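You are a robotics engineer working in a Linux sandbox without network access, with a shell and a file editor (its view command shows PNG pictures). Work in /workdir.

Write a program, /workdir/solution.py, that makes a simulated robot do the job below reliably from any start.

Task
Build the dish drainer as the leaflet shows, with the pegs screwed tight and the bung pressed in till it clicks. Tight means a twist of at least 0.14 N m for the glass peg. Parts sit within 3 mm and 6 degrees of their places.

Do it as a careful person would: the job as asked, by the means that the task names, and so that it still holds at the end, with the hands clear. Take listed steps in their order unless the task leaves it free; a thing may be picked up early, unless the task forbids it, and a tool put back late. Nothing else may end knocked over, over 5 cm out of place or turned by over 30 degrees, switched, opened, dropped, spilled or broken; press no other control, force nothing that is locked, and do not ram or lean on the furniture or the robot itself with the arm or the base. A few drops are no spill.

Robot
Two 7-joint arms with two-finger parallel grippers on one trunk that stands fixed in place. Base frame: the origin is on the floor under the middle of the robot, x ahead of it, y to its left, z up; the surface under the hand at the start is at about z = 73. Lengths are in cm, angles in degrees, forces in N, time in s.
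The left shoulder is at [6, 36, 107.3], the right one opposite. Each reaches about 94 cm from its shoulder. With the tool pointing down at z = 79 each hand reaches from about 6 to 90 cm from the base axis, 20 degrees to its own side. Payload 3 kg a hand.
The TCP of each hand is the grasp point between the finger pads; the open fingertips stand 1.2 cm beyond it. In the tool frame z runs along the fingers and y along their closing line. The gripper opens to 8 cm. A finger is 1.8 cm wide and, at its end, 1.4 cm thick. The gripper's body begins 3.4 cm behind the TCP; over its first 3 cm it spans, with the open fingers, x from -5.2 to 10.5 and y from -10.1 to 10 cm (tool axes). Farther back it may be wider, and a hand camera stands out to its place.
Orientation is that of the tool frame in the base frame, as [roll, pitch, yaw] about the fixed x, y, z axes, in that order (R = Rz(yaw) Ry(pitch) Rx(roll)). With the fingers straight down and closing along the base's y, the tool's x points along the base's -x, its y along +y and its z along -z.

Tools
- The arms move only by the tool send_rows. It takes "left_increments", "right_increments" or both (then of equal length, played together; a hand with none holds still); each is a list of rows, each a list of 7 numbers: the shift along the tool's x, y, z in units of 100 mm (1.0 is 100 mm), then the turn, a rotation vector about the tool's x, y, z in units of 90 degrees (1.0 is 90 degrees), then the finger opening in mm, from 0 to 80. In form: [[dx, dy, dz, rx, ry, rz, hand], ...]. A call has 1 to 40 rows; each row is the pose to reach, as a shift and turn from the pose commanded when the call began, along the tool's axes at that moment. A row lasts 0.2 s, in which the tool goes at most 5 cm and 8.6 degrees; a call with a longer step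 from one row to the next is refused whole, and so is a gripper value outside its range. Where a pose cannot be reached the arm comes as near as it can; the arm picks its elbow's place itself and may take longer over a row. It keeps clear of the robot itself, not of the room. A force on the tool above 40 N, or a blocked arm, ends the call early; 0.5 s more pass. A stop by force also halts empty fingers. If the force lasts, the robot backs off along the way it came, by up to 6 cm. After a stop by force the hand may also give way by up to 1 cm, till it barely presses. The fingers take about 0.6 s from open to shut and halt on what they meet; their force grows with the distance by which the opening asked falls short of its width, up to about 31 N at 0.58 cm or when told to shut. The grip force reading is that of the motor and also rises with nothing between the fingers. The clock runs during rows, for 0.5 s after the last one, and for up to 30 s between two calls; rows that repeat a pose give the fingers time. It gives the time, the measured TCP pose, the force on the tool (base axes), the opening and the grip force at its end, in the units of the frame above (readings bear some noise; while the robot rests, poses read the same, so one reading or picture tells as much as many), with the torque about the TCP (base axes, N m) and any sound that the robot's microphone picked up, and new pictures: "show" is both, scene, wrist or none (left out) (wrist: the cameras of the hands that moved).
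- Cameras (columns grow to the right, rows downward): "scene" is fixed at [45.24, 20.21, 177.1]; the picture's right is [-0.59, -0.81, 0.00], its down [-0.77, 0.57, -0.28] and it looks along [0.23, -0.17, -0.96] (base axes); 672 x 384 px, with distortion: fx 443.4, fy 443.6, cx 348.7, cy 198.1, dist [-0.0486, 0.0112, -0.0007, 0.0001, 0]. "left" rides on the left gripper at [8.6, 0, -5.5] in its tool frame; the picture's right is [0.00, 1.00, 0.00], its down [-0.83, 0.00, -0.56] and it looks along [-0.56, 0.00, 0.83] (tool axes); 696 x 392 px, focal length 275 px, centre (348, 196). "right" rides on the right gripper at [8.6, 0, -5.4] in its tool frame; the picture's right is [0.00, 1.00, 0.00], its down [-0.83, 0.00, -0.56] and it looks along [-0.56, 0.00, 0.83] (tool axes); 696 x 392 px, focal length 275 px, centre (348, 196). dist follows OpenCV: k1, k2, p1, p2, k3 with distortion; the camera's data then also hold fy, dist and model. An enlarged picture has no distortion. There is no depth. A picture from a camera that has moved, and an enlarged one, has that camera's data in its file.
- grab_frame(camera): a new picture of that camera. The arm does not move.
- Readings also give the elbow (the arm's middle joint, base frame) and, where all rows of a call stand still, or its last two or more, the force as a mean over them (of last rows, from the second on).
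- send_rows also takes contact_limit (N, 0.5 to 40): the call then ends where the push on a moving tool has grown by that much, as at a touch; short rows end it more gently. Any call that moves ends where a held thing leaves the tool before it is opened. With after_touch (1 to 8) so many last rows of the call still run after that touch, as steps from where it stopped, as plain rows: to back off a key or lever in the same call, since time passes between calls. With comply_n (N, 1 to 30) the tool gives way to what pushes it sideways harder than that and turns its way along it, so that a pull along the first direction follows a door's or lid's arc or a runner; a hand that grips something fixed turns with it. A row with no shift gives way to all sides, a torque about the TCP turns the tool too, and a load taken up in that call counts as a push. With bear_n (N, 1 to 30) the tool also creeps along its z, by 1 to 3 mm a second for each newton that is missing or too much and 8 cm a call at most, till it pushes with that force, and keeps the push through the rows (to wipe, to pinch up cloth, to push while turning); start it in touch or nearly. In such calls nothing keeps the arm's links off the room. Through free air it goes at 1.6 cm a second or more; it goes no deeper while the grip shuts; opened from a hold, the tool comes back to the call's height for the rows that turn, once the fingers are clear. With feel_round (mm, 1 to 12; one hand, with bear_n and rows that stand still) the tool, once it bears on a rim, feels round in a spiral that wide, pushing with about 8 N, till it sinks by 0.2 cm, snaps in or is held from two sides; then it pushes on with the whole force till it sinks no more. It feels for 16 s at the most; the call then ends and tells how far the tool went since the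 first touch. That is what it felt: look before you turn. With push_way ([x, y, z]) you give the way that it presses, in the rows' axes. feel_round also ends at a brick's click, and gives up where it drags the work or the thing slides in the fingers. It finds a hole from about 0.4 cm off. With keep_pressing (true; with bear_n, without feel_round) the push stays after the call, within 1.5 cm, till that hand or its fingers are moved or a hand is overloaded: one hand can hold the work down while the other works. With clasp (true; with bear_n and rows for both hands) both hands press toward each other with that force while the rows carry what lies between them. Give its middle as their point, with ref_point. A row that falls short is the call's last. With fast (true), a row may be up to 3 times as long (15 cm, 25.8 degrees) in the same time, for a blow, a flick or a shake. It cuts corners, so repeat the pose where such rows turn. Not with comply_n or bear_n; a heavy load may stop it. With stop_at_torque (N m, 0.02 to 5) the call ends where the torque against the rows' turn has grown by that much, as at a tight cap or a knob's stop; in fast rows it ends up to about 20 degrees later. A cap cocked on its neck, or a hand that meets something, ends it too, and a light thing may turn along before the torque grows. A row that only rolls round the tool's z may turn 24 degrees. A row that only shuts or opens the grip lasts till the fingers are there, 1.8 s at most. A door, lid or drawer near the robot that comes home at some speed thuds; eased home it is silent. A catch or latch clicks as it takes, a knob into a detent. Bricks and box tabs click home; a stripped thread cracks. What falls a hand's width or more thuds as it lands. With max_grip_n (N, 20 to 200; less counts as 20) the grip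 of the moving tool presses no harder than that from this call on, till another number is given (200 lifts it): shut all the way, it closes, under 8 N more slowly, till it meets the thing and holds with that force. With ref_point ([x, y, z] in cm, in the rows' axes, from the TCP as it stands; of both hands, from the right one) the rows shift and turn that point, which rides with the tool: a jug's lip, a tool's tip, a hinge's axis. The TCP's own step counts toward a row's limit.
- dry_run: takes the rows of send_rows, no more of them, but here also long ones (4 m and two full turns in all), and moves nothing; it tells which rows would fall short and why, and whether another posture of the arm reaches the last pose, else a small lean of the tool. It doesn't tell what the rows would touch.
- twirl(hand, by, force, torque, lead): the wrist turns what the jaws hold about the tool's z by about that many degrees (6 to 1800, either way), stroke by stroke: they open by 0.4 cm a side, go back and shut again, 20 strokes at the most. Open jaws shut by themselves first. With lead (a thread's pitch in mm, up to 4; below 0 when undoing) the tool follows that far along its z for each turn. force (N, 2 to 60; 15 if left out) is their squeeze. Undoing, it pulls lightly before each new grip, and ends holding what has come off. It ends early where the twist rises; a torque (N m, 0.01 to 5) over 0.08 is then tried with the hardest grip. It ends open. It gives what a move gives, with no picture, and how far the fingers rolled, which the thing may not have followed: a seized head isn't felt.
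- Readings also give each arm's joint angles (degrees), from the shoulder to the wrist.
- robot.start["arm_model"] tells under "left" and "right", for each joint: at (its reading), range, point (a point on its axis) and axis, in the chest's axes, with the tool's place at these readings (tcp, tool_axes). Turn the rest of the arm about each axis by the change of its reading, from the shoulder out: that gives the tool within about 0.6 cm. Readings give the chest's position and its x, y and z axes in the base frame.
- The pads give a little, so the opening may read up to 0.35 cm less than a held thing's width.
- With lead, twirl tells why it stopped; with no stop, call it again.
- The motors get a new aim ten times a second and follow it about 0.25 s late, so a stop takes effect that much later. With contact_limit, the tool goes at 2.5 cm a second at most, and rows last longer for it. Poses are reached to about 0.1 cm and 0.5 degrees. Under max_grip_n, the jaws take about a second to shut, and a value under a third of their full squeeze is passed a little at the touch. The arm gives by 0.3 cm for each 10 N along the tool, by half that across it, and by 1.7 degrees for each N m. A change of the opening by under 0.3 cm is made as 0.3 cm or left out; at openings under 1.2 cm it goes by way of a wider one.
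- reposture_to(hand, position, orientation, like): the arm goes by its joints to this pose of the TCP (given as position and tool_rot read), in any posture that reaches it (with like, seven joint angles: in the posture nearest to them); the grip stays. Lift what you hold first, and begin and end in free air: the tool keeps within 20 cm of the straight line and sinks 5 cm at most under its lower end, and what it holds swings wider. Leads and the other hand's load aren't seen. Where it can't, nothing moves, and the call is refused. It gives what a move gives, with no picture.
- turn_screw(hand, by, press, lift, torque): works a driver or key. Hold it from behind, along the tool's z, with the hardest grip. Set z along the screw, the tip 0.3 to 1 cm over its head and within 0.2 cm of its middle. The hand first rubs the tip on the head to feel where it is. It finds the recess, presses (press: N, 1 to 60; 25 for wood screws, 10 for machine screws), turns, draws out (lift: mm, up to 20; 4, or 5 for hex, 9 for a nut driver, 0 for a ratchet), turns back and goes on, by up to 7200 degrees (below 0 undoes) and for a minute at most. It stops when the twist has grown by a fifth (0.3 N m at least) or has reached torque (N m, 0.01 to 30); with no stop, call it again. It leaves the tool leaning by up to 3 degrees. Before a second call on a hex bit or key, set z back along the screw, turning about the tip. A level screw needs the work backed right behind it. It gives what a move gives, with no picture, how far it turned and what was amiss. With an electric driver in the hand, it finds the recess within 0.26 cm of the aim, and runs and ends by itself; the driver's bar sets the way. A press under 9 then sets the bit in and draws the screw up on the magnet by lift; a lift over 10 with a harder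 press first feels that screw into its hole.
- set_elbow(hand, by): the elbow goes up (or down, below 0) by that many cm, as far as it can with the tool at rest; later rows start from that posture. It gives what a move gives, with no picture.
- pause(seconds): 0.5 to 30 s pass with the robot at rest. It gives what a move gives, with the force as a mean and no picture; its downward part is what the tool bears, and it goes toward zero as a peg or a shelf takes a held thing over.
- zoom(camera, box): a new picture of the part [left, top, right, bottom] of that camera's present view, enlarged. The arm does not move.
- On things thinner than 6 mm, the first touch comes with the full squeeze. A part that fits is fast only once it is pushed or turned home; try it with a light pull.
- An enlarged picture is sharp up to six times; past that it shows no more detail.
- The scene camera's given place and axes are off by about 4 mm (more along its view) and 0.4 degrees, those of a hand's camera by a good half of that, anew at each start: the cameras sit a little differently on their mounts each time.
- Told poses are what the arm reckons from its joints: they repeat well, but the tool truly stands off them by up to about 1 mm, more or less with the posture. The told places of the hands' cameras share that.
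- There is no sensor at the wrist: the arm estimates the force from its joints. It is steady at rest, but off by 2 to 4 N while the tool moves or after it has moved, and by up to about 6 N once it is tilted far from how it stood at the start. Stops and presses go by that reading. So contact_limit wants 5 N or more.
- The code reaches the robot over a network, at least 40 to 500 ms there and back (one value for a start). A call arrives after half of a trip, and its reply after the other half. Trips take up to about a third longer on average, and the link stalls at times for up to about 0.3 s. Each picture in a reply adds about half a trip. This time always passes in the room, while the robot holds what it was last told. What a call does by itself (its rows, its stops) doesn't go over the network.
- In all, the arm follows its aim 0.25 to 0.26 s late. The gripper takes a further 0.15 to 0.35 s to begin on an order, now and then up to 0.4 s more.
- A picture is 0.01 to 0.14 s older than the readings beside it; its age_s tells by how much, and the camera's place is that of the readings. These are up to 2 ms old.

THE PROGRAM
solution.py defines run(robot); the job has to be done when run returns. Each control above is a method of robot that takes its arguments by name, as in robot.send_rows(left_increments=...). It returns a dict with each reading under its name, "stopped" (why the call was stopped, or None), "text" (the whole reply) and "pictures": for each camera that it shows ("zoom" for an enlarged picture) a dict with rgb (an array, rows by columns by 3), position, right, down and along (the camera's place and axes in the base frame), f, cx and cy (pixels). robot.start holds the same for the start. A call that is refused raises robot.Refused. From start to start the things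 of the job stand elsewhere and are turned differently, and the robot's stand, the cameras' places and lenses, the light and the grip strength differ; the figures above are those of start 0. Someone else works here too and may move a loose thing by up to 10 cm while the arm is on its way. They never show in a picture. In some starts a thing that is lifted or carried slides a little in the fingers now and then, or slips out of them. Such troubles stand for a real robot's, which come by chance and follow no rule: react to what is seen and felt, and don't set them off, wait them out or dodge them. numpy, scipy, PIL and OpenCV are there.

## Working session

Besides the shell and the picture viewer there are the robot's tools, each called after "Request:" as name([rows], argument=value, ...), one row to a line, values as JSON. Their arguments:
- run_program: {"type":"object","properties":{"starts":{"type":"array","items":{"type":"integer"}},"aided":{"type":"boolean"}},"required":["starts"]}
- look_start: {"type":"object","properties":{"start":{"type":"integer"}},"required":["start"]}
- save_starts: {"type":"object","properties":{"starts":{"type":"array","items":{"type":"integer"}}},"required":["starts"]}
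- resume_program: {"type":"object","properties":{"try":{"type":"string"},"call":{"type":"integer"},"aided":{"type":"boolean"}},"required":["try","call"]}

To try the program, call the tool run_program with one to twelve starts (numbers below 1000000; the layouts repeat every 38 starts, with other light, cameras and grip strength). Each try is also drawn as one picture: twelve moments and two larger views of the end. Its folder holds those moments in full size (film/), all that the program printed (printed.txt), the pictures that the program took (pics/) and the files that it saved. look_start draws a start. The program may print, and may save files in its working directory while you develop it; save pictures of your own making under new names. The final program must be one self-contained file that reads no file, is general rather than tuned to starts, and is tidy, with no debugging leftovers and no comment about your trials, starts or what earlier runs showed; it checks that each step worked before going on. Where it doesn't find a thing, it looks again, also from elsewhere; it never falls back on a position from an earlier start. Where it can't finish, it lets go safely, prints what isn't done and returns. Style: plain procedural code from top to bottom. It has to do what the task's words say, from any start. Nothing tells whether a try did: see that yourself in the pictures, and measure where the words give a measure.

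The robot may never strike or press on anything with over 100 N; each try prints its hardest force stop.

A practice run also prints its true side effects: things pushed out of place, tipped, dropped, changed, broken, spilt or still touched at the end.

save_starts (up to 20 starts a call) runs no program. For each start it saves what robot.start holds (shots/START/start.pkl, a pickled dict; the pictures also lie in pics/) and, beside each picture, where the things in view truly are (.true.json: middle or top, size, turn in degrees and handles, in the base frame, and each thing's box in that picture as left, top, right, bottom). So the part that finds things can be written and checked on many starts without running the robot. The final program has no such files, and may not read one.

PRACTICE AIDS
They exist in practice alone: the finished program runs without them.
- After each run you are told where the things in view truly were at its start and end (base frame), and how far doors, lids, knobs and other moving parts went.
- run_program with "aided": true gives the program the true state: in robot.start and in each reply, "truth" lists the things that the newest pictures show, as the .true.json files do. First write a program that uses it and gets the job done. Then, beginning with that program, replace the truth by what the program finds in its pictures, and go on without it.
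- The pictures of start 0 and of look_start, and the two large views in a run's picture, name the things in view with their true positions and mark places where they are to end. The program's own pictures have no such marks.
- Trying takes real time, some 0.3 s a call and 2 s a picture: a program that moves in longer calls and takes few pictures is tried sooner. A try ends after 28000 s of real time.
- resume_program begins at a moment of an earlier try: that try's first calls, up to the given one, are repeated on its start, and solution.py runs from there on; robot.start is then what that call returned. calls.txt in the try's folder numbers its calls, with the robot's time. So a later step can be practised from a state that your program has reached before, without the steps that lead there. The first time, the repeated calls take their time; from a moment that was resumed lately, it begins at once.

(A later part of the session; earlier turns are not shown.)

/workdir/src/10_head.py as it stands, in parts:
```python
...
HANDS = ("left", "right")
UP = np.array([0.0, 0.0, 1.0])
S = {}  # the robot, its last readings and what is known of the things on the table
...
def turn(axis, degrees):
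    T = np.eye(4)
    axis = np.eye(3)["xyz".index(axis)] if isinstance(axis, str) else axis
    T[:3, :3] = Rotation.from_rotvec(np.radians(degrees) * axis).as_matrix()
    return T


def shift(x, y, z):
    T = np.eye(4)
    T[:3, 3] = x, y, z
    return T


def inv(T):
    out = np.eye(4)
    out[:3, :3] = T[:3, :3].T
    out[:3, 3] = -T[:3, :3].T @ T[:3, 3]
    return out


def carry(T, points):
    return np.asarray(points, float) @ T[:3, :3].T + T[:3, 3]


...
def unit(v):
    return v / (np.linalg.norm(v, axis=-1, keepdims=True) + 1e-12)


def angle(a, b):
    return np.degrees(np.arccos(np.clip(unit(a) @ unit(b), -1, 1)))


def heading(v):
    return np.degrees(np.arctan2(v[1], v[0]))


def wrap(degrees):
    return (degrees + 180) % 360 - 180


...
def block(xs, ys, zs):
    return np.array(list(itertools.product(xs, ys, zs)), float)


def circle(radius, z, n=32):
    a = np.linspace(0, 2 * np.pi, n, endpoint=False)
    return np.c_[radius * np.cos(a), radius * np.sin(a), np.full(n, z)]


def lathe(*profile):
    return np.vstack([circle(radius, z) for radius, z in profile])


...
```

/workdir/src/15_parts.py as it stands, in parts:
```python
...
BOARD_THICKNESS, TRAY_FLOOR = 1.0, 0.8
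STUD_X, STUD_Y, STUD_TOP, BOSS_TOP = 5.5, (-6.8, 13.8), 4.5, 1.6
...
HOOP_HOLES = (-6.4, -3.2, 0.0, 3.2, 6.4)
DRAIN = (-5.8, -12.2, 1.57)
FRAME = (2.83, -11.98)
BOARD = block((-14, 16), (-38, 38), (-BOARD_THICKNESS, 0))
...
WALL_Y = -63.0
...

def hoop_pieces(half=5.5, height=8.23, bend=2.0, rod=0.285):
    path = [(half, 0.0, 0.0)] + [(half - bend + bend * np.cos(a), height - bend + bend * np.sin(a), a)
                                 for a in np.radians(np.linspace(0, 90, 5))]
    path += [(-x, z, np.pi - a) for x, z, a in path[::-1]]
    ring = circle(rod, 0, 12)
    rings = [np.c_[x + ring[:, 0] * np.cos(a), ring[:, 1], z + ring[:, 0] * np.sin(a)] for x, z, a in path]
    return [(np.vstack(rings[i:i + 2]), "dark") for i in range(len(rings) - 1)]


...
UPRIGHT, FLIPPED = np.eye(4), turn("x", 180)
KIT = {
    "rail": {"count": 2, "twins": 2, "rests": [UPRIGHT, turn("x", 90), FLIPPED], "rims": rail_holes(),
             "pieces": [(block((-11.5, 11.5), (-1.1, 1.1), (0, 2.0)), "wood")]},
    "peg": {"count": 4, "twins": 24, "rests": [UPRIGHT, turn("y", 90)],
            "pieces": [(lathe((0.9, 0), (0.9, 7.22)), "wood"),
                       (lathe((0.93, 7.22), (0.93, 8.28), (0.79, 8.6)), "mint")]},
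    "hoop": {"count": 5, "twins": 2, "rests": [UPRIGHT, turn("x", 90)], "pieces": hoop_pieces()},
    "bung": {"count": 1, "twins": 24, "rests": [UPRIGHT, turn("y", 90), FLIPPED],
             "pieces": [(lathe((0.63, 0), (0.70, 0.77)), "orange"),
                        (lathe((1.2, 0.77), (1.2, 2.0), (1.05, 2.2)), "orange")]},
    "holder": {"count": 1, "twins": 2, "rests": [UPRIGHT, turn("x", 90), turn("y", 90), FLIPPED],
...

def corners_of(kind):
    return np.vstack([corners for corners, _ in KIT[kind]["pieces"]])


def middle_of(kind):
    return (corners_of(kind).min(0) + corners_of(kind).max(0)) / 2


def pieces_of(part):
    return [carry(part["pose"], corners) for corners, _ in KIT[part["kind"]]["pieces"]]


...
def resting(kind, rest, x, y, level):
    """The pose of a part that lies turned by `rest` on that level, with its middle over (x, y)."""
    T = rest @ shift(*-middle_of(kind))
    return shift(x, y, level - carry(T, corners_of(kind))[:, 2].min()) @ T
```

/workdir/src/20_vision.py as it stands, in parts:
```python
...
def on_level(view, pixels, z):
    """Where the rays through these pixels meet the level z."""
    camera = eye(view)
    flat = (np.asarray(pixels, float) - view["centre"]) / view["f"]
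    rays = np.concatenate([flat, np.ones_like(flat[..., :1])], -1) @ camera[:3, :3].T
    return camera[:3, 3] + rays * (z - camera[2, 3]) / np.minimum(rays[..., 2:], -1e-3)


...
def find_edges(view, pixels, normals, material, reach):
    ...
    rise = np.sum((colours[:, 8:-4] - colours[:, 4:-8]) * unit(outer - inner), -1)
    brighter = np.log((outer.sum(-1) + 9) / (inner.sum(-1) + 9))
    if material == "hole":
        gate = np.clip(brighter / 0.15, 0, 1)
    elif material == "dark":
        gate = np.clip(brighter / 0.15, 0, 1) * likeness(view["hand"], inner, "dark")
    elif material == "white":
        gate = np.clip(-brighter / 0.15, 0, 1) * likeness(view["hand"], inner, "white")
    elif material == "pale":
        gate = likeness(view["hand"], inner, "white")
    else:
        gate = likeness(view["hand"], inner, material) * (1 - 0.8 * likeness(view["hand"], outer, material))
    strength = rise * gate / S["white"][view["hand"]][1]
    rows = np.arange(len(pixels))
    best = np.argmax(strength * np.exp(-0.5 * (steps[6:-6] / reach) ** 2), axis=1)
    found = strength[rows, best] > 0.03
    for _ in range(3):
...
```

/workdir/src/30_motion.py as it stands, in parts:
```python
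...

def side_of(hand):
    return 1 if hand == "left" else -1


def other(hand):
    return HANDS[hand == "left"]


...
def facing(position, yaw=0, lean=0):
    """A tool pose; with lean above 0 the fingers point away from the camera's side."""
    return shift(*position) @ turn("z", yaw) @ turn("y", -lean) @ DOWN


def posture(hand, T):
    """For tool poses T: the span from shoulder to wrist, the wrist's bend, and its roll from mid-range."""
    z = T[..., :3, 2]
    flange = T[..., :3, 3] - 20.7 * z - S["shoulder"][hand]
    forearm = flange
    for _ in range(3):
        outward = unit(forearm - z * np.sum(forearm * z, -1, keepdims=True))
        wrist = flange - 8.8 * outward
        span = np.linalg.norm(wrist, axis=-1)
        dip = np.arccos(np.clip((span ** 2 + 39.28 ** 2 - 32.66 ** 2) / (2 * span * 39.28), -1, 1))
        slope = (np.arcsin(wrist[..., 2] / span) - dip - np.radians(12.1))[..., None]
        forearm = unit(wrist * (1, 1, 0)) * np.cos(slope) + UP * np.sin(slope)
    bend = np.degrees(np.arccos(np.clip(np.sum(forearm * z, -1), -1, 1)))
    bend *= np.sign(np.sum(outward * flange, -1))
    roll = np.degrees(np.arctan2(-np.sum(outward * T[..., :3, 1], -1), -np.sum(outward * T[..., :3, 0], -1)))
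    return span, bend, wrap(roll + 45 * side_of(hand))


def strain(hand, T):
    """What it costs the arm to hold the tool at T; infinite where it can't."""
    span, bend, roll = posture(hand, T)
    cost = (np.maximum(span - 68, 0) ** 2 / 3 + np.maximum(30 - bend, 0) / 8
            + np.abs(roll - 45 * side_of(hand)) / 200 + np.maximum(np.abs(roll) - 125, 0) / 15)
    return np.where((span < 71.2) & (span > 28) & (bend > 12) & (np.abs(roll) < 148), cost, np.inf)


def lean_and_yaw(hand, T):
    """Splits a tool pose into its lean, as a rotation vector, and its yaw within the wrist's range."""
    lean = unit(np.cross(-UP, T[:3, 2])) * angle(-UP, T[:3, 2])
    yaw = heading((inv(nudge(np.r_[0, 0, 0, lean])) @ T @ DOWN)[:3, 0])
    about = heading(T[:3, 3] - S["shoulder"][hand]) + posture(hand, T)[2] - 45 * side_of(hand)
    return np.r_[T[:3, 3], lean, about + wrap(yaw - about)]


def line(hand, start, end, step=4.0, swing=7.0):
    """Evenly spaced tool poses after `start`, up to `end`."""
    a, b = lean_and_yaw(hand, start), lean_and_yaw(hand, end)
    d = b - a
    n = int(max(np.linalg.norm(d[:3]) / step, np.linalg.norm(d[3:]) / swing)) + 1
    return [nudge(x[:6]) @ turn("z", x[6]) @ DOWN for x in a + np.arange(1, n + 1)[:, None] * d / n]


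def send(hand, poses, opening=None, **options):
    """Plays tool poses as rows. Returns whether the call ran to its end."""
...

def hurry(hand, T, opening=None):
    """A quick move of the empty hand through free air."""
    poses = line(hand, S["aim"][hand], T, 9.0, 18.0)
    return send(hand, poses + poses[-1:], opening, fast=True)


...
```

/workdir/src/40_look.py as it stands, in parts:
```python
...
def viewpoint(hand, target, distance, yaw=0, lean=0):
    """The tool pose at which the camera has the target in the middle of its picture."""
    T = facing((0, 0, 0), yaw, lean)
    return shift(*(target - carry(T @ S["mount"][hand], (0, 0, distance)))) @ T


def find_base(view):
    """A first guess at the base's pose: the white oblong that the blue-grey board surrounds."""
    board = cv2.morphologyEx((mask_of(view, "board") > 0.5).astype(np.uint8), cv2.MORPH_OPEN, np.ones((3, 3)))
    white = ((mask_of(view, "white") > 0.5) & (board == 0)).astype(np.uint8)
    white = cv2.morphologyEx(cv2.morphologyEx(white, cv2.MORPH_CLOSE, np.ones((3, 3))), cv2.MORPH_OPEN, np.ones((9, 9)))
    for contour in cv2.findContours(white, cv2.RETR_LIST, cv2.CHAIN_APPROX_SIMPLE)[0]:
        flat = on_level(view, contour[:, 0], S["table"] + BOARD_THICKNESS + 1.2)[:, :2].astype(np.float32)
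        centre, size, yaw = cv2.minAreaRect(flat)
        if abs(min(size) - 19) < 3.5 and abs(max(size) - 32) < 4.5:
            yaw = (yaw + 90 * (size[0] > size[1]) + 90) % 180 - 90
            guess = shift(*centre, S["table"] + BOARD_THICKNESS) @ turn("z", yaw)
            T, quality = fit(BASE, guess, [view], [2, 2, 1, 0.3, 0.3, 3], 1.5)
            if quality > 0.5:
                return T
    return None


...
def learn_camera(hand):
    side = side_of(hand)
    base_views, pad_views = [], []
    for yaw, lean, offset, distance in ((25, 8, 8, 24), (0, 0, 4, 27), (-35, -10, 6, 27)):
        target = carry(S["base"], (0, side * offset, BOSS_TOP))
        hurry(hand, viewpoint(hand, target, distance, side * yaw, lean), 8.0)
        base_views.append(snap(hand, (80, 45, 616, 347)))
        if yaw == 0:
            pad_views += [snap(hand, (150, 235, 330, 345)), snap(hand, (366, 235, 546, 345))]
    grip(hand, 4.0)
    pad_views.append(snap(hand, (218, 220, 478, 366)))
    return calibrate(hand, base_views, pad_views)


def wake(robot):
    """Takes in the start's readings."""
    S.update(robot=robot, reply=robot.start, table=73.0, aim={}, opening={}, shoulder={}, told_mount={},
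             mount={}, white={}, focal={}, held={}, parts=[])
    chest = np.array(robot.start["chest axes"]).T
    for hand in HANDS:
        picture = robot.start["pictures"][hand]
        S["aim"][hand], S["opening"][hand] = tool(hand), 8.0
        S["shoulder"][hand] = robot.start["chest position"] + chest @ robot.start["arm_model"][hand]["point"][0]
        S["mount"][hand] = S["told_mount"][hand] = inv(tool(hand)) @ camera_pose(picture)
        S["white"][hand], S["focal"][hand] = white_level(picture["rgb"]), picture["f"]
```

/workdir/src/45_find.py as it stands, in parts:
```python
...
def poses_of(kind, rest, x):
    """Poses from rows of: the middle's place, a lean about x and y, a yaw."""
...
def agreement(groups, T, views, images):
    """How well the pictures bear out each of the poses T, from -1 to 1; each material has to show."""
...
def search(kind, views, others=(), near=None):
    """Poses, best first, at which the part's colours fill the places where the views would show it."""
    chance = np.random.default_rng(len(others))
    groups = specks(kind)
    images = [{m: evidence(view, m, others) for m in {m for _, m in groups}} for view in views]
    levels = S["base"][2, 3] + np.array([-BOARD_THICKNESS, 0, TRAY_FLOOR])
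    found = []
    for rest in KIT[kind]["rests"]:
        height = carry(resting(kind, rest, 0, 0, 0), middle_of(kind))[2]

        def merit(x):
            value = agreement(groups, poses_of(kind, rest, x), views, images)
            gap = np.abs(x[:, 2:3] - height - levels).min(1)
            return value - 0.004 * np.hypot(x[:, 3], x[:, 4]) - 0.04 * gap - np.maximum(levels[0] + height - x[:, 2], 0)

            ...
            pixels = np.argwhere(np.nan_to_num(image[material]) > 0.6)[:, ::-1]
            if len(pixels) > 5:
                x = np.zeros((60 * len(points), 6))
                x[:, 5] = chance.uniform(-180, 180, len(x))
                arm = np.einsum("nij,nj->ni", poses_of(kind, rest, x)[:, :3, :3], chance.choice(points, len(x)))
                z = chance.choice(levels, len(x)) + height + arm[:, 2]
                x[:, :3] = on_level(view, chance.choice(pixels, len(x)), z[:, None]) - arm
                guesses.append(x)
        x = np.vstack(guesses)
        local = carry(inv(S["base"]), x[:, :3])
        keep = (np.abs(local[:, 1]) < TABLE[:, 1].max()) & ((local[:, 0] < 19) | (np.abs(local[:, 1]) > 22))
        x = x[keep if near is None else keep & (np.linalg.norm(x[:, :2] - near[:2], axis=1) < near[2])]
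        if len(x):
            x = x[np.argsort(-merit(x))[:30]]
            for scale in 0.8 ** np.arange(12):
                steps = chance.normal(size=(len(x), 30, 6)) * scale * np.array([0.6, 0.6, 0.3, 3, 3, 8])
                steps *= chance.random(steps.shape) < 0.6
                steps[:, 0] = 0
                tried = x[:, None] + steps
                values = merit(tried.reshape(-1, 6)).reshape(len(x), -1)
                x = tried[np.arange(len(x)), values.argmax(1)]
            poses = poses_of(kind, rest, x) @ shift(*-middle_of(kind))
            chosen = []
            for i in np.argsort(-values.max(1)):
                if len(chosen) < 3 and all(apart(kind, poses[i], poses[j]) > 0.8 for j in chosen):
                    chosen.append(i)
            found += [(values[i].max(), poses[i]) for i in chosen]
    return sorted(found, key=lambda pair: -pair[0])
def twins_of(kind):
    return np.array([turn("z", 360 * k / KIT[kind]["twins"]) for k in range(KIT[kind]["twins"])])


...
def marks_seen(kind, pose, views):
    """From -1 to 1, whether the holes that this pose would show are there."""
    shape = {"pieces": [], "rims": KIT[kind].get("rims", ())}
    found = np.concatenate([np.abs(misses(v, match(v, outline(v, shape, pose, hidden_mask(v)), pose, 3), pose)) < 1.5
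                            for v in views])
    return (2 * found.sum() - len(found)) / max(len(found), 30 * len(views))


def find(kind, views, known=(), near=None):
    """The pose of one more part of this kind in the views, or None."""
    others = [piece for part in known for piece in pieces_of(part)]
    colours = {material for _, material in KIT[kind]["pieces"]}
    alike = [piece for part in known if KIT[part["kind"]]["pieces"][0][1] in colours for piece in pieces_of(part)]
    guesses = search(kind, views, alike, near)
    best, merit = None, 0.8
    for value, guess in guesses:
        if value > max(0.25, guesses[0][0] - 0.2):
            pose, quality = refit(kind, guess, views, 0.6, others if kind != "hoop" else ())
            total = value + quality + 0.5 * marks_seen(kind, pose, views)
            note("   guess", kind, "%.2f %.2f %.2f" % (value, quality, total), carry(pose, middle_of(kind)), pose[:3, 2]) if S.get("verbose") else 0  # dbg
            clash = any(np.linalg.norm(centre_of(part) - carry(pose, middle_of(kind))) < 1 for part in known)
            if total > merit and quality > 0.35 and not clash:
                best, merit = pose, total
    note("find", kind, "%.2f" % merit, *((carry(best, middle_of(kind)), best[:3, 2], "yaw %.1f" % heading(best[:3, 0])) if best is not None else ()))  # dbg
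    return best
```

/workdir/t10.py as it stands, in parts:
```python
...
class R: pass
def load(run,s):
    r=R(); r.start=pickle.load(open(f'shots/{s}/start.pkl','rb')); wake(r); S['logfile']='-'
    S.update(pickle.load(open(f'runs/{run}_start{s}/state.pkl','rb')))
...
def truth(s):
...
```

View /workdir/v/a.png

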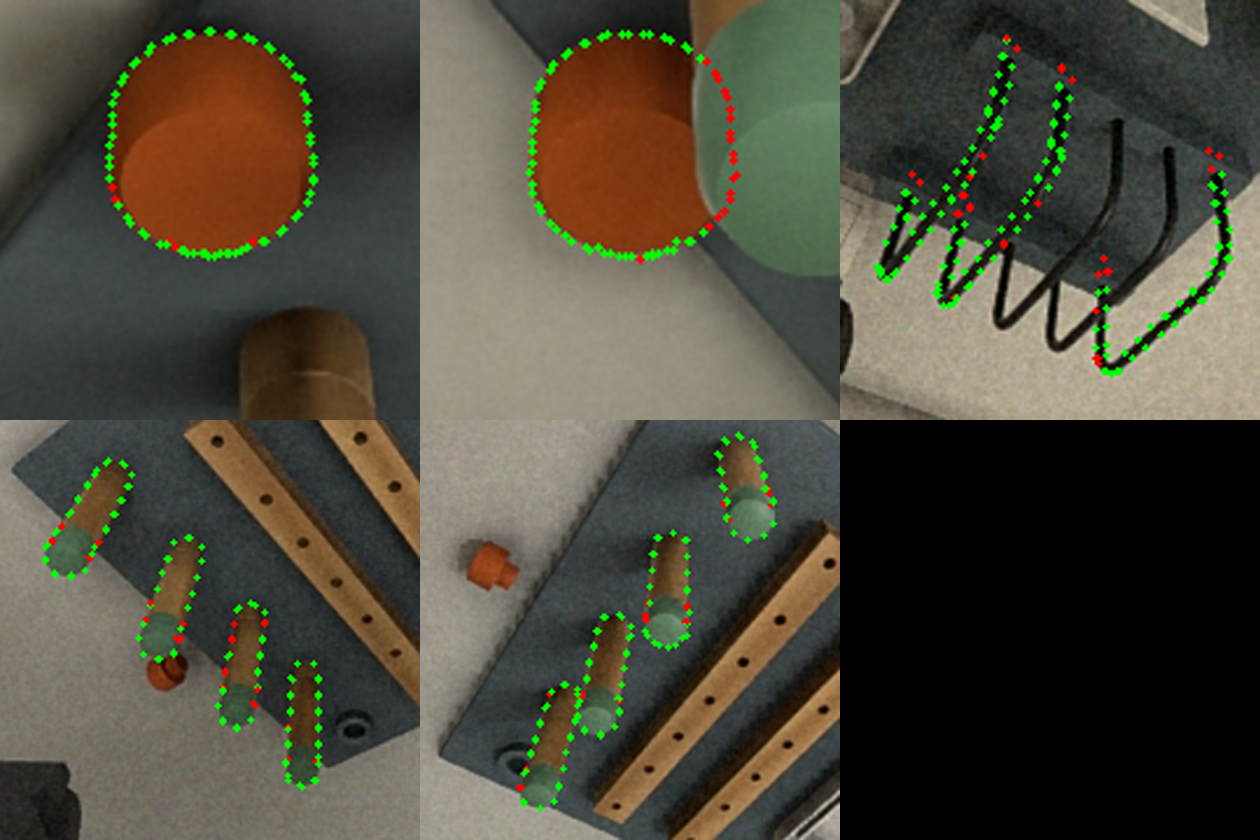

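```bash
cd /workdir && python3 - <<'E'
p='src/15_parts.py'; t=open(p).read()
t=t.replace('''    "bung": {"count": 1, "twins": 24, "rests": [UPRIGHT, turn("y", 90), FLIPPED],
''','''    "bung": {"count": 1, "twins": 24, "rests": [UPRIGHT, turn("y", 90), FLIPPED],
             "rims": [(circle(1.05, 2.2), UP, "crease"), (circle(0.63, 0), -UP, "crease")],
''')
t=t.replace('''

def hoop_pieces''','''

def walls(x, y, half_x, half_y, thickness, top):
    xs, ys = x + np.array([-half_x, half_x]), y + np.array([-half_y, half_y])
    return ([block((a, a - np.sign(a - x) * thickness), ys, (0, top)) for a in xs]
            + [block(xs, (b, b - np.sign(b - y) * thickness), (0, top)) for b in ys])


GROUND = [BOARD, block((-9.5, 9.5), (-16, 16), (0, TRAY_FLOOR))]
FIXTURES = (
    walls(0, 0, 9.5, 16.0, 0.5, 1.75) + walls(*FRAME, 4.65, 3.25, 0.3, 1.75)
    + [lathe((1.3, 0), (1.3, DRAIN[2])) + (DRAIN[0], DRAIN[1], 0)]
    + [lathe((radius, 0), (radius, top)) + (x, y, 0) for x in (STUD_X, -STUD_X) for y in STUD_Y
       for radius, top in ((0.9, BOSS_TOP), (0.3, STUD_TOP))]
    # the board's stands for hoops, divider, bung and pegs
    + [block((x - 1.0, x + 1.0), (19.5, 36.5), (0, 2.0)) for x in (2.5, 13.5)]
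    + [block((-8.3, -6.3), (19.8, 25.8), (0, 2.6)), lathe((1.3, 0), (1.3, 0.9)) + (12.8, -33.5, 0)]
    + [lathe((0.2, 0), (0.2, 0.6)) + (-10.5 + 5.8 * k, -33.5, 0) for k in range(4)]
    # the leaflet, which leans back, and the wall
    + [block((x, 40), (-22, 22), (0, 1.55 * (x - 17.5))) for x in np.arange(18.3, 36)]
    + [block((-70, 60), (WALL_Y - 20, WALL_Y + 1), (0, 45))])


def hoop_pieces''')
t=t.replace('''

def corners_of''','''
# Where a part may be gripped: the point between the pads, the closing line, the part's width there, the
# widest angle of the fingers from straight down the part's z, and what the grip costs.
HOLDS = {
    "rail": [((s, 0, 1.2), "y", 2.2, 38, (s / 3.5) ** 2) for s in np.arange(-9, 9.1, 1.5)],
    "peg": [((0, 0, 7.2), "y", 1.8, 90, 0), ((0, 0, 4.3), "y", 1.8, 90, 3), ((0, 0, 1.5), "y", 1.8, 90, 6)],
    "hoop": ([((s, 0, 8.23), "y", 0.57, 38, s ** 2 / 2) for s in (-2, -1, 0, 1, 2)]
             + [((s, 0, 5.2), "x", 0.57, 90, 5) for s in (-5.5, 5.5)]),
    "bung": [((0, 0, 1.55), "y", 2.4, 180, 0)],
    "holder": ([((s, 0, 8.1), "y", 5.6, 90, abs(s) / 2) for s in (-3, -1.5, 0, 1.5, 3)]
               + [((s, 0, 0.9), "y", 5.6, 180, 3) for s in (-3, 0, 3)]
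               + [((s, y, 8.1), "x", 0.3, 53, 4) for s in (-4.06, 4.06) for y in (-1.0, 1.0)]),
    "divider": ([((s, 0, 9.7), "y", 0.4, 53, abs(s) / 2) for s in (-1.5, 0, 1.5)]
                + [((0, 0, 9.7), "x", 4.9, 90, 3)]),
}


def corners_of''')
open(p,'w').write(t)

p='src/20_vision.py'; t=open(p).read()
t=t.replace('''    elif material == "pale":''','''    elif material == "crease":
        gate = 1.0
    elif material == "pale":''')
open(p,'w').write(t)

p='src/45_find.py'; t=open(p).read()
t=t.replace('''    levels = S["base"][2, 3] + np.array([-BOARD_THICKNESS, 0, TRAY_FLOOR])
    found = []''','''    widened = [{m: cv2.dilate(np.nan_to_num(e), np.ones((5, 5))) + 0 * e for m, e in image.items()} for image in images]
    ground = relief(GROUND, grow=0)
    found = []''')
a=t.index('        def merit(x):'); b=t.index('        x = np.vstack(guesses)')
t=t[:a]+'''        def merit(x, maps):
            gap = x[:, 2] - height - level_at(ground, x)
            return (agreement(groups, poses_of(kind, rest, x), views, maps)
                    - 0.004 * np.hypot(x[:, 3], x[:, 4]) - 0.04 * np.abs(gap) - np.maximum(-gap - 1, 0))

        guesses = [np.zeros((0, 6))]
        for (view, image), (points, material) in itertools.product(zip(views, images), groups):
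            pixels = np.argwhere(np.nan_to_num(image[material]) > 0.6)[:, ::-1]
            if len(pixels) > 5:
                x = np.zeros((10000, 6))
                x[:, 5] = chance.uniform(-180, 180, len(x))
                x[::3, 5] = heading(S["base"][:3, 0]) + 90 * np.round(x[::3, 5] / 90)
                arm = np.einsum("nij,nj->ni", poses_of(kind, rest, x)[:, :3, :3], chance.choice(points, len(x)))
                pixels = chance.choice(pixels, len(x))
                for _ in range(2):
                    x[:, :3] = on_level(view, pixels, (level_at(ground, x) + height + arm[:, 2])[:, None]) - arm
                guesses.append(x)
'''+t[b:]
t=t.replace('''        x = x[keep if near is None else keep & (np.linalg.norm(x[:, :2] - near[:2], axis=1) < near[2])]
        if len(x):
            x = x[np.argsort(-merit(x))[:30]]''','''        x = x[keep if near is None else keep & (np.linalg.norm(x[:, :2] - near[:2], axis=1) < near[2])]
        if len(x):
            x = chance.permutation(x)[:8000]
            x = x[np.argsort(-merit(x, widened))[:24]]''')
t=t.replace('steps = chance.normal(size=(len(x), 30, 6))','steps = chance.normal(size=(len(x), 24, 6))')
t=t.replace('values = merit(tried.reshape(-1, 6)).reshape','values = merit(tried.reshape(-1, 6), images).reshape')
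t=t.replace('''    best, merit = None, 0.8
''','''    best, merit = None, 0.7
    ground = relief(GROUND, grow=0)
''')
t=t.replace('''            total = value + quality + 0.5 * marks_seen(kind, pose, views)
''','''            gap = headroom(ground, carry(pose, corners_of(kind)))
            total = value + quality + 0.5 * marks_seen(kind, pose, views) - 0.3 * min(abs(gap), 1)
''')
open(p,'w').write(t)

p='src/30_motion.py'; t=open(p).read()
a=t.index('def posture'); b=t.index('def lean_and_yaw')
t=t[:a]+'''def posture(hand, T):
    """The arm, elbow up, at tool poses T: the wrist from the shoulder, the forearm's direction, the wrist's
    bend, and its roll from the middle of its range."""
    z = T[..., :3, 2]
    flange = T[..., :3, 3] - 20.7 * z - S["shoulder"][hand]
    forearm = flange
    for _ in range(3):
        outward = unit(forearm - z * np.sum(forearm * z, -1, keepdims=True))
        wrist = flange - 8.8 * outward
        span = np.linalg.norm(wrist, axis=-1)
        dip = np.arccos(np.clip((span ** 2 + FOREARM ** 2 - UPPER_ARM ** 2) / (2 * span * FOREARM), -1, 1))
        slope = (np.arcsin(wrist[..., 2] / span) - dip - np.radians(12.1))[..., None]
        forearm = unit(wrist * (1, 1, 0)) * np.cos(slope) + UP * np.sin(slope)
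    bend = np.degrees(np.arccos(np.clip(np.sum(forearm * z, -1), -1, 1)))
    bend *= np.sign(np.sum(outward * np.cross(np.cross(forearm, UP), z), -1))
    roll = np.degrees(np.arctan2(-np.sum(outward * T[..., :3, 1], -1), -np.sum(outward * T[..., :3, 0], -1)))
    return wrist, forearm, bend, wrap(roll + 45 * side_of(hand))


def strain(hand, T):
    """What it costs the arm to hold the tool at T; infinite where it can't."""
    wrist, _, bend, roll = posture(hand, T)
    span = np.linalg.norm(wrist, axis=-1)
    sideways = np.sum(T[..., :3, 2] * np.cross(UP, unit(wrist * (1, 1, 0))), -1)
    # the elbow swings out to the side from which the tool leans
    along = (span ** 2 + UPPER_ARM ** 2 - FOREARM ** 2) / (2 * span)
    swing = np.sqrt(np.maximum(UPPER_ARM ** 2 - along ** 2, 0)) * sideways
    elbow_y = S["shoulder"][hand][1] + (along * wrist[..., 1] - swing * wrist[..., 0]) / span
    cost = (np.maximum(span - 68, 0) ** 2 / 3 + np.maximum(30 - bend, 0) / 8 + np.abs(swing) / 10
            + np.abs(roll - 45 * side_of(hand)) / 200 + np.maximum(np.abs(roll) - 125, 0) / 15)
    fine = (span < 71.2) & (span > 28) & (bend > 12) & (np.abs(roll) < 148)
    return np.where(fine & (elbow_y > S["base"][1, 3] + WALL_Y + 15), cost, np.inf)


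'''+t[b:]
t=t.replace('posture(hand, T)[2] - 45','posture(hand, T)[3] - 45')
t=t.replace('''def side_of''','''UPPER_ARM, FOREARM = 32.66, 39.28


def side_of''')
t=t[:t.index('def hurry')].rstrip()+'\n'
open(p,'w').write(t)
E
cat > src/35_room.py <<'E'


# ---------------------------------------------------------------- keeping clear of things

CELL, MAP_CORNER = 0.2, np.array([10.0, -90.0])
HAND_BOXES = [  # body, clamp, camera (two), its stalk, flange; in the tool's frame
    ((-3.1, 3.1), (-10.1, 10.1), (-9.9, -3.4)), ((-5.3, -3.1), (-2.6, 2.6), (-9.9, -4.6)),
    ((7.0, 9.7), (-2.0, 2.0), (-8.5, -5.0)), ((9.7, 10.6), (-2.0, 2.0), (-8.5, -5.7)),
    ((3.1, 7.0), (-1.0, 1.0), (-9.0, -6.0)), ((-5.3, 5.3), (-5.3, 5.3), (-20.0, -10.0))]


def skin(box, gap):
    """Points on the faces of a box."""
    points = block(*[np.linspace(a, b, int(abs(b - a) / gap) + 2) for a, b in box])
    return points[np.any((points == points.min(0)) | (points == points.max(0)), axis=1)]


HAND_SKIN = np.vstack([skin(box, 0.9) for box in HAND_BOXES[:-1]] + [skin(HAND_BOXES[-1], 1.8)])
JOINT_SKIN = lathe((0, -7), (2, -6.7), (4, -5.7), (5.5, -4.3), (7, 0))


def hand_points(opening):
    roots = [skin(((-1, 1), (side * (opening / 2 + a), side * (opening / 2 + b)), z), 0.7) for side in (-1, 1)
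             for a, b, z in ((0.8, 2.2, (-2.0, -0.6)), (1.2, 3.0, (-3.4, -2.0)))]
    ends = [skin(((-0.9, 0.9), (side * opening / 2, side * (opening / 2 + 1.4)), (-0.6, 1.2)), 0.7) for side in (-1, 1)]
    return np.vstack([HAND_SKIN] + roots + ends)


def filling(kind):
    """Points all through a part, its corners among them."""
    chance = np.random.default_rng(0)
    points = [corners_of(kind)]
    for corners, _ in KIT[kind]["pieces"]:
        a, b = corners[chance.integers(len(corners), size=(2, 600 // len(KIT[kind]["pieces"])))]
        points.append(a + chance.random((len(a), 1)) * (b - a))
    return np.vstack(points)


def relief(fixed, parts=(), grow=1):
    """A map of heights, with these pieces of the base's frame and these parts in it."""
    heights = np.full((600, 900), S["base"][2, 3] - BOARD_THICKNESS, np.float32)
    pieces = [carry(S["base"], piece) for piece in fixed] + [piece for part in parts for piece in pieces_of(part)]
    for piece in sorted(pieces, key=lambda corners: corners[:, 2].max()):
        cells = ((piece[:, :2] - MAP_CORNER) / CELL)[:, ::-1].astype(np.float32)
        cv2.fillConvexPoly(heights, np.round(cv2.convexHull(cells)).astype(np.int32), float(piece[:, 2].max()))
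    return cv2.dilate(heights, np.ones((2 * grow + 1,) * 2, np.uint8))


def standing(*without):
    """The parts whose places are known, but for these and those in a hand."""
    return [part for part in S["parts"] if part["pose"] is not None
            and not any(part is gone for gone in without + tuple(S["held"].values()))]


def surroundings(*without, grow=1):
    return relief(GROUND + FIXTURES, standing(*without), grow)


def level_at(heights, points):
    cells = np.clip(np.round((points[..., :2] - MAP_CORNER) / CELL).astype(int), 0, np.array(heights.shape) - 1)
    return heights[cells[..., 0], cells[..., 1]]


def headroom(heights, points):
    return np.min(points[..., 2] - level_at(heights, points), -1)


def room(hand, T, points, heights):
    """For each tool pose of T, how far the wrist and these points of the tool's frame are above things."""
    wrist, forearm = posture(hand, T)[:2]
    wrist = wrist + S["shoulder"][hand]
    arm = np.concatenate([(wrist - back * forearm)[:, None] + JOINT_SKIN for back in (0, 12)], 1)
    return np.minimum(headroom(heights, arm), headroom(heights, points @ T[:, :3, :3].transpose(0, 2, 1)
                                                       + T[:, None, :3, 3]))


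def raised(T, by):
    return shift(0, 0, by) @ T


def travel(hand, target, opening=None, margin=1.5):
    """Goes to the target: up, across and down where something stands in the way."""
    start, part = S["aim"][hand], S["held"].get(hand)
    points = hand_points(max(S["opening"][hand], opening or 0))
    if part:
        points = np.vstack([points, carry(part["in_hand"], filling(part["kind"]))])
    way = np.array([start] + line(hand, start, target, 1.0, 4.0))
    short = margin - room(hand, way, points, surroundings(grow=4))
    stops = [target]
    if short.max() > 0:
        level = min(np.max((way[:, 2, 3] + short)[short > 0]), S["base"][2, 3] + 32)
        stops = [raised(T, max(level - T[2, 3], 0)) for T in (start, target)] + stops
    poses = []
    for a, b in zip([start] + stops, stops):
        if not np.allclose(a, b):
            poses += line(hand, a, b, *((4.5, 8.0) if part else (7.0, 16.0)))
            poses.append(b)
    return send(hand, poses, opening, **({} if part else {"fast": True}))


def park(hand):
    place = S["base"][:3, 3] + (-24, 42 * side_of(hand), 28)
    if np.linalg.norm(S["aim"][hand][:3, 3] - place) > 3:
        travel(hand, facing(place))


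def bring_in(hand, target, opening=None):
    """Travels with one hand, once the other is out of the way."""
    park(other(hand))
    return travel(hand, target, opening)
E
cat > src/50_plan.py <<'E'


# ---------------------------------------------------------------- choosing hands and grips

GAP = 1.4  # how much wider than a part the fingers open
BACK = shift(0, 0, -3.0)  # the last stretch, along the fingers


def grips_of(kind):
    """The tool poses, in the part's frame, at which the hand's body keeps clear of it; their widths and costs."""
    if kind not in S["grips"]:
        grips, points = [], filling(kind)
        flips = (0,) if KIT[kind]["twins"] > 2 else (0, 180)
        for point, closing, width, widest, cost in HOLDS[kind]:
            for slant, flip, depth in itertools.product(np.arange(-172.5, 181, 7.5), flips, (0.3, 0.6, 0.9, 1.2)):
                if abs(slant) <= widest and (depth < 0.7 or cost > 2):
                    G = facing(point, flip + 90 * (closing == "x"), slant) @ shift(0, 0, -depth)
                    q = carry(inv(G), points)
                    if not any(np.any((q[:, 0] > xs[0] - 0.3) & (q[:, 0] < xs[1] + 0.3) & (np.abs(q[:, 1]) < ys[1] + 0.3)
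                                      & (q[:, 2] < zs[1] + 0.4)) for xs, ys, zs in HAND_BOXES):
                        grips.append((G, width, cost + abs(slant) / 25 + 2 * (depth - 0.3)))
        S["grips"][kind] = [np.array(column) for column in zip(*grips)]
    return S["grips"][kind]


def access(kind, pose, heights):
    """For each hand and grip, the cost of holding the part at this pose, and the best tool pose for it."""
    grips, widths, _ = grips_of(kind)
    tools = (pose @ twins_of(kind))[None] @ grips[:, None]
    costs = np.full((2,) + tools.shape[:2], np.inf)
    for h, hand in enumerate(HANDS):
        steep = (tools[..., 2, 2] < -0.45) & (np.abs(tools[..., 2, 1]) < 0.5)
        T = tools[steep]
        costs[h][steep] = (strain(hand, T) + 0.3 * strain(hand, raised(T @ BACK, 6))
                           + (np.arccos(np.clip(-T[:, 2, 2], -1, 1)) / 0.6) ** 2)
        for width in set(widths):
            pick = np.isfinite(costs[h]) & (widths == width)[:, None]
            if pick.any():
                free = np.minimum(*[room(hand, T, hand_points(width + GAP), heights)
                                    for T in (tools[pick], tools[pick] @ BACK)])
                costs[h][pick] += np.where(free < 0.08, np.inf, 3 * np.maximum(0.5 - free, 0))
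    best = costs.argmin(2)
    return costs.min(2), tools[np.arange(len(grips)), best]


def lay_bys(kind, heights):
    """Free poses in which the part can be set down between two grips."""
    rests = KIT[kind]["rests"] if kind in ("bung", "holder") else [UPRIGHT] * (kind in ("rail", "peg"))
    spots = [(-20, y) for y in (-12, -4, 4, 12)] + [(-27, y) for y in (-8, 8)] + [(-12, -3)] * (kind == "bung")
    wide = cv2.dilate(heights, np.ones((13, 13), np.uint8))
    poses = []
    for (x, y), rest in itertools.product(spots, rests):
        place = carry(S["base"], (x, y, 0))
        lying = abs(rest[2, 2]) < 0.5
        yaws = range(0, 360, 45) if lying else (0,) if KIT[kind]["twins"] > 2 else (0, 60, 90, 120)
        for yaw in yaws if rest is not FLIPPED else ():
            level = level_at(heights, place)
            pose = resting(kind, turn("z", yaw) @ rest, *place[:2], level)
            if level_at(heights if x > -14 else wide, carry(pose, filling(kind))).max() < level + 0.05:
                poses.append(pose)
    return poses


def route(part, goal, heights, detours=True):
    """The first leg of the best way to bring the part to the goal (None: to any lay-by), or None if there is none.

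    A leg has the hand, the part's width, the tool poses at which it is taken and left, and the whole way's cost."""
    kind = part["kind"]
    _, widths, grip_costs = grips_of(kind)
    places = [part["pose"]] + ([] if goal is None else [goal])
    options = [access(kind, pose, heights) for pose in places]
    if not np.isfinite(options[0][0]).any():
        return None
    if goal is not None:
        options[1] = (options[1][0] + grip_costs, options[1][1])
    if goal is None or (detours and np.min(options[0][0] + options[1][0] + grip_costs) > 5):
        places += lay_bys(kind, heights)
        options += [access(kind, pose, heights) for pose in places[len(options):]]
    costs = np.array([cost for cost, _ in options])
    legs = np.array([np.min(cost + costs + grip_costs, axis=(1, 2)) for cost in costs]) + 4
    to_go = np.where(np.arange(len(places)) == 1, 0, np.inf) if goal is not None else np.zeros(len(places))
    for _ in range(3):
        to_go = np.minimum(to_go, np.min(legs + to_go, axis=1))
    if len(places) < 2 or not np.isfinite(legs[0, 1:] + to_go[1:]).any():
        return None
    k = 1 + np.argmin(legs[0, 1:] + to_go[1:])
    h, g = np.unravel_index(np.argmin(costs[0] + costs[k] + grip_costs), costs[0].shape)
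    return {"hand": HANDS[h], "width": widths[g], "take": options[0][1][h, g], "leave": options[k][1][h, g],
            "grip": grips_of(kind)[0][g], "last": goal is not None and k == 1, "cost": legs[0, k] + to_go[k]}
E
python3 - <<'E'
p='/workdir/src/40_look.py'; t=open(p).read()
t=t.replace("held={}, parts=[])","held={}, parts=[], grips={})").replace("table=73.0, ","")
t=t.replace('''S["table"] + BOARD_THICKNESS + 1.2''','''S["base"][2, 3] + 1.2''').replace('''S["table"] + BOARD_THICKNESS) @''','''S["base"][2, 3]) @''')
t=t.replace('''            if quality > 0.5:
                return T''','''            if quality > 0.5:
                return shift(*T[:3, 3]) @ turn("z", heading(T[:3, 0]))''')
t=t.replace("hurry(hand, viewpoint(hand, target, distance, side * yaw, lean), 8.0)","bring_in(hand, viewpoint(hand, target, distance, side * yaw, lean), 8.0)")
t=t.replace("((25, 8, 8, 24), (0, 0, 4, 27), (-35, -10, 6, 27))","((25, 8, 8, 25), (0, 0, 4, 27), (-35, -5, 6, 27))")
open(p,'w').write(t)
E
cat > t13.py <<'E'
from t10 import *
def scene(s):
    r=R(); r.start=pickle.load(open(f'shots/{s}/start.pkl','rb')); wake(r); S['logfile']='-'
    tr=truth(s); pg=[t['centre'] for t in tr if 'peg' in t['name']]; B=np.array([min(c[0] for c in pg)+10.5,pg[0][1]+33.5,74]); S['base']=shift(*B)
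    P=[('peg',shift(*B+(-10.5+5.8*k,-33.5,0))) for k in range(4)]+[('hoop',shift(*B+(8,21.6+3.2*k,.4))) for k in range(5)]+[('divider',shift(*B+(-7.3,22.8,0))@turn('z',90))]
    for t in tr:
        for k in ('rail','bung','holder'):
            if k in t['name']:
                tilt=t['tilt'] if t['tilt']>80 else 0
                rest=turn('z',t['yaw']+(90 if k=='holder' else 0))@turn('x' if k=='rail' else 'y',180 if tilt>150 else 90 if tilt else 0)
                P.append((k,shift(*t['centre'])@rest@shift(*-middle_of(k))))
    S['parts']=[{'kind':k,'pose':T} for k,T in P]
def goals():
    B=S['base']
    return [('rail',B@shift(x,3.5,1.6)@turn('z',90)) for x in (5.5,-5.5)]+[('peg',B@shift(x,y,3.6)) for x in (5.5,-5.5) for y in STUD_Y]+[('hoop',B@shift(0,3.5+y,2.1)) for y in HOOP_HOLES]+[('bung',B@shift(*DRAIN[:2],.8)),('holder',B@shift(*FRAME,.8)),('divider',B@shift(*FRAME,1.1)@turn('z',90))]
def desc(T): return 'y%.0f/%.0f'%(heading(-T[:3,0]),angle(-UP,T[:3,2]))
if __name__=='__main__':
  for s in map(int,sys.argv[1:]):
    scene(s); t0=time.time(); out=[]
    for kind,goal in goals():
        ps=[p for p in S['parts'] if p['kind']==kind and not p.get('done')]
        if not ps: continue
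        p=min(ps,key=lambda p:(p['pose'][1,3]*(-1 if kind=='rail' else 1)+p['pose'][0,3]*.01)); o=kind[:3]+':'
        for k in range(4):
            leg=route(p,goal,surroundings(p))
            if leg is None:
                o+='NONE'
                if kind=='rail':
                    leg=route(p,goal,surroundings(*[q for q in S['parts'] if q['kind']=='peg'],p)); o+='(ok w/o pegs)' if leg else ''
                break
            G=leg['grip']; o+='%s[%.1f %s>%s s%.1f] '%(leg['hand'][0],leg['cost'],desc(leg['take']),desc(leg['leave']),carry(G,(0,0,.3))[0])
            if leg['last']: break
            p['pose']=leg['leave']@inv(G)
        p['pose']=goal; p['done']=1; out.append(o)
    print(s,S['base'][:2,3],'%.0fs'%(time.time()-t0),'; '.join(out))
E
python3 t13.py 8 15 & python3 t13.py 19 13; wait
```

```text
8 [66.5 -6.5] 13s rai:r[5.1 y-0/0>y90/0 s0.0] ; rai:NONE; peg:r[4.8 y-0/8>y15/8 s0.0] ; peg:r[5.8 y-0/8>y180/8 s0.0] ; peg:r[4.1 y-0/0>y15/0 s0.0] ; peg:r[4.1 y-0/0>y45/0 s0.0] ; hoo:l[5.5 y-0/0>y-0/0 s0.0] ; hoo:l[5.4 y-0/0>y-0/0 s0.0] ; hoo:l[4.3 y-0/0>y-0/0 s0.0] ; hoo:l[4.3 y-0/0>y-0/0 s0.0] ; hoo:l[4.2 y-0/0>y-0/0 s0.0] ; bun:NONE; hol:r[5.7 y114/8>y-0/8 s0.0] ; div:r[6.0 y90/0>y90/0 s0.0] 
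15 [76.5 -6.5] 49s rai:r[20.9 y-0/8>y90/8 s-7.5] ; rai:NONE(ok w/o pegs); peg:r[5.7 y75/8>y15/8 s0.0] ; peg:r[10.4 y-0/0>y30/0 s0.0] l[6.2 y-45/8>y-15/8 s0.0] ; peg:r[4.0 y-0/0>y15/0 s0.0] ; peg:r[4.8 y-0/8>y30/8 s0.0] ; hoo:l[13.0 y-0/15>y-0/15 s-2.1] ; hoo:l[10.3 y-0/8>y-0/8 s-1.0] ; hoo:l[6.3 y-0/8>y-0/8 s0.0] ; hoo:l[5.2 y-0/8>y-0/8 s0.0] ; hoo:l[5.1 y-0/8>y-0/8 s0.0] ; bun:NONE; hol:l[9.4 y-69/0>y-0/0 s0.0] r[4.6 y-0/0>y-0/0 s0.0] ; div:r[11.1 y90/15>y90/15 s-0.1] 
19 [76.5  3.5] 59s rai:r[19.3 y-0/0>y60/0 s-0.0] l[14.5 y-120/15>y-90/15 s-3.0] ; rai:NONE(ok w/o pegs); peg:r[7.2 y-0/15>y-165/15 s0.0] ; peg:r[9.1 y-0/0>y30/0 s0.0] l[5.0 y-45/8>y-15/8 s0.0] ; peg:r[4.1 y-0/0>y30/0 s0.0] ; peg:r[7.7 y-0/15>y45/15 s0.0] ; hoo:l[8.2 y-0/0>y-0/0 s-1.0] ; hoo:l[6.9 y-0/0>y-0/0 s-1.0] ; hoo:l[5.1 y-0/8>y-0/8 s0.0] ; hoo:l[5.1 y-0/8>y-0/8 s0.0] ; hoo:l[5.0 y-0/8>y-0/8 s0.0] ; bun:NONE; hol:l[9.7 y5/0>y-0/0 s0.0] r[5.5 y-0/8>y-0/8 s0.0] ; div:l[18.9 y-0/30>y180/30 s0.0] 
13 [66.5  3.5] 15s rai:l[6.8 y5/0>y-90/0 s-1.5] ; rai:NONE(ok w/o pegs); peg:r[4.9 y-0/8>y30/8 s0.0] ; peg:r[8.3 y-0/23>y-150/23 s0.0] ; peg:r[4.0 y-0/0>y30/0 s0.0] ; peg:r[4.0 y-0/0>y45/0 s0.0] ; hoo:l[5.4 y-0/0>y-0/0 s0.0] ; hoo:l[5.3 y-0/0>y-0/0 s0.0] ; hoo:l[4.2 y-0/0>y-0/0 s0.0] ; hoo:l[4.2 y-0/0>y-0/0 s0.0] ; hoo:l[4.1 y-0/0>y-0/0 s0.0] ; bun:NONE; hol:l[5.7 y-15/0>y-0/0 s0.0] ; div:l[6.3 y-90/0>y-90/0 s0.0] 
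```

```bash
cd /workdir && python3 - <<'E'
p='src/35_room.py'; t=open(p).read()
a=t.index('def level_at'); b=t.index('def raised')
t=t[:a]+'''def level_at(heights, points):
    cells = (np.float32(points[..., :2]) - MAP_CORNER) / np.float32(CELL) + np.float32(0.5)
    return np.take(heights, cells[..., 0].astype(np.int32) * heights.shape[1] + cells[..., 1].astype(np.int32),
                   mode="clip")


def headroom(heights, points):
    return np.min(points[..., 2] - level_at(heights, points), -1)


def room(hand, T, points, heights):
    """For each tool pose of T, how far the wrist and these points of the tool's frame are above things."""
    wrist, forearm = posture(hand, T)[:2]
    arm = np.concatenate([(S["shoulder"][hand] + wrist - back * forearm)[:, None] + JOINT_SKIN for back in (0, 12)], 1)
    points = np.float32(np.c_[points, np.ones(len(points))].T)
    free = [headroom(heights, (np.float32(T[k:k + 50, :3]) @ points).transpose(0, 2, 1)) for k in range(0, len(T), 50)]
    return np.minimum(headroom(heights, arm), np.concatenate(free))


'''+t[b:]
t=t.replace('np.array([10.0, -90.0])','np.float32([10, -90])')
t=t.replace('JOINT_SKIN = lathe((0, -7), (2, -6.7), (4, -5.7), (5.5, -4.3), (7, 0))','JOINT_SKIN = lathe((0, -7), (2, -6.7), (4, -5.7), (5.5, -4.3), (7, 0))[::2]')
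t=t.replace('''    """Points on the faces of a box."""''','''    """Points on the faces of a box, but for its rear one."""''')
t=t.replace('''    return points[np.any((points == points.min(0)) | (points == points.max(0)), axis=1)]''','''    return points[np.any(points == points.max(0), axis=1) | np.any((points == points.min(0))[:, :2], axis=1)]''')
open(p,'w').write(t)
E
cat > t14.py <<'E'
from t13 import *
scene(13); p=[p for p in S['parts'] if p['kind']=='bung'][0]; print(len(hand_points(3)))
G,w,c=grips_of('bung'); H=surroundings(p)
for pose in (p['pose'],dict(goals())['bung']):
    t0=time.time(); a=access('bung',pose,H)[0]; print(time.time()-t0,[(round(heading([-g[2,2],g[0,2]])),round(float(x),1)) for g,x in zip(G,a[1]) if np.isfinite(x)])
for pose in lay_bys('bung',H)[::9]: a=access('bung',pose,H)[0]; print(pose[:3,3],[(round(heading([-g[2,2],g[0,2]])),round(float(x),1)) for g,x in zip(G,a[1]) if np.isfinite(x)])
E
python3 t14.py | cut -c1-700
```

```text
1563
0.05890345573425293 []
0.13560962677001953 [(-45, 4.4), (-45, 3.8), (-37, 2.8), (-30, 2.0), (-22, 2.0), (-22, 1.2), (-15, 1.2), (-7, 1.4), (8, 2.3), (15, 2.5), (23, 3.5), (23, 2.6), (30, 3.3)]
[46.5 -8.5 73. ] [(-52, 4.7), (-52, 4.1), (-45, 2.5), (-45, 1.9), (-37, 1.9), (-37, 1.3), (-30, 1.4), (-30, 0.9), (-22, 0.9), (-22, 0.5), (-15, 0.4), (-15, 0.3), (-7, 0.6), (-7, 0.6), (0, 2.2), (0, 2.1), (8, 1.9), (8, 1.8), (15, 1.7), (15, 1.6), (23, 3.6), (23, 2.6), (30, 4.5), (30, 4.0), (38, 5.4)]
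[46.5 -0.5 73. ] [(-52, 4.3), (-52, 3.7), (-45, 2.7), (-45, 2.0), (-37, 2.1), (-37, 1.5), (-30, 1.4), (-30, 0.9), (-22, 0.9), (-22, 0.5), (-15, 0.4), (-15, 0.3), (-7, 0.1), (-7, 0.1), (0, 1.3), (0, 1.3), (8, 1.3), (8, 1.3), (15, 1.8), (15, 1.6), (23, 3.0), (23, 2.6), (30, 4.0), (30, 3.3), (38, 5.3)]
[46.5  7.5 73. ] [(-52, 3.8), (-52, 3.3), (-45, 3.0), (-45, 2.4), (-37, 2.2), (-37, 1.5), (-30, 1.3), (-30, 0.8), (-22, 0.8), (-22, 0.5), (-15, 0.4), (-15, 0.2), (-7, 0.1), (-7, 0.1), (0, 0.5), (0, 0.5), (8, 1.2), (8, 1.2), (15, 1.6), (15, 1.5), (23, 2.7), (23, 2.4), (30, 3.1), (30, 2.6), (38, 5.1)]
[46.5 15.5 73. ] [(-52, 4.2), (-52, 3.7), (-45, 3.7), (-45, 3.1), (-37, 2.7), (-37, 2.1), (-30, 1.8), (-30, 1.3), (-22, 0.9), (-22, 0.5), (-15, 0.4), (-15, 0.3), (-7, 0.1), (-7, 0.1), (0, 0.0), (0, 0.0), (8, 0.9), (8, 0.9), (15, 1.6), (15, 1.5), (23, 2.5), (23, 2.1), (30, 3.5), (30, 2.9), (38, 4.7)]
[39.5 -4.5 73. ] [(-52, 3.0), (-52, 2.5), (-45, 2.4), (-45, 1.8), (-37, 1.9), (-37, 1.2), (-30, 1.3), (-30, 0.8), (-22, 0.8), (-22, 0.5), (-15, 0.4), (-15, 0.2), (-7, 1.0), (-7, 0.9), (8, 2.3), (8, 2.2), (15, 1.8), (15, 1.7), (23, 2.5), (23, 2.1), (30, 3.1), (30, 2.5), (38, 4.3)]
[39.5 11.5 73. ] [(-52, 3.7), (-52, 3.2), (-45, 2.6), (-45, 2.0), (-37, 1.9), (-37, 1.3), (-30, 1.4), (-30, 0.9), (-22, 0.9), (-22, 0.5), (-15, 0.4), (-15, 0.3), (-7, 0.1), (-7, 0.1), (0, 0.7), (0, 0.7), (8, 1.3), (8, 1.3), (15, 1.7), (15, 1.5), (23, 2.3), (23, 1.9), (30, 2.8), (30, 2.3), (38, 4.0)]
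[54.5  0.5 74. ] [(-45, 4.7), (-45, 4.0), (-37, 3.9), (-37, 2.6), (-30, 2.1), (-30, 1.5), (-22, 1.5), (-22, 1.1), (-15, 0.8), (-15, 0.5), (-7, 0.3), (-7, 0.3), (0, 0.4), (0, 0.3), (8, 1.2), (8, 1.2), (15, 1.8), (15, 1.5), (23, 2.4), (23, 2.0), (30, 2.9), (30, 2.4)]
```

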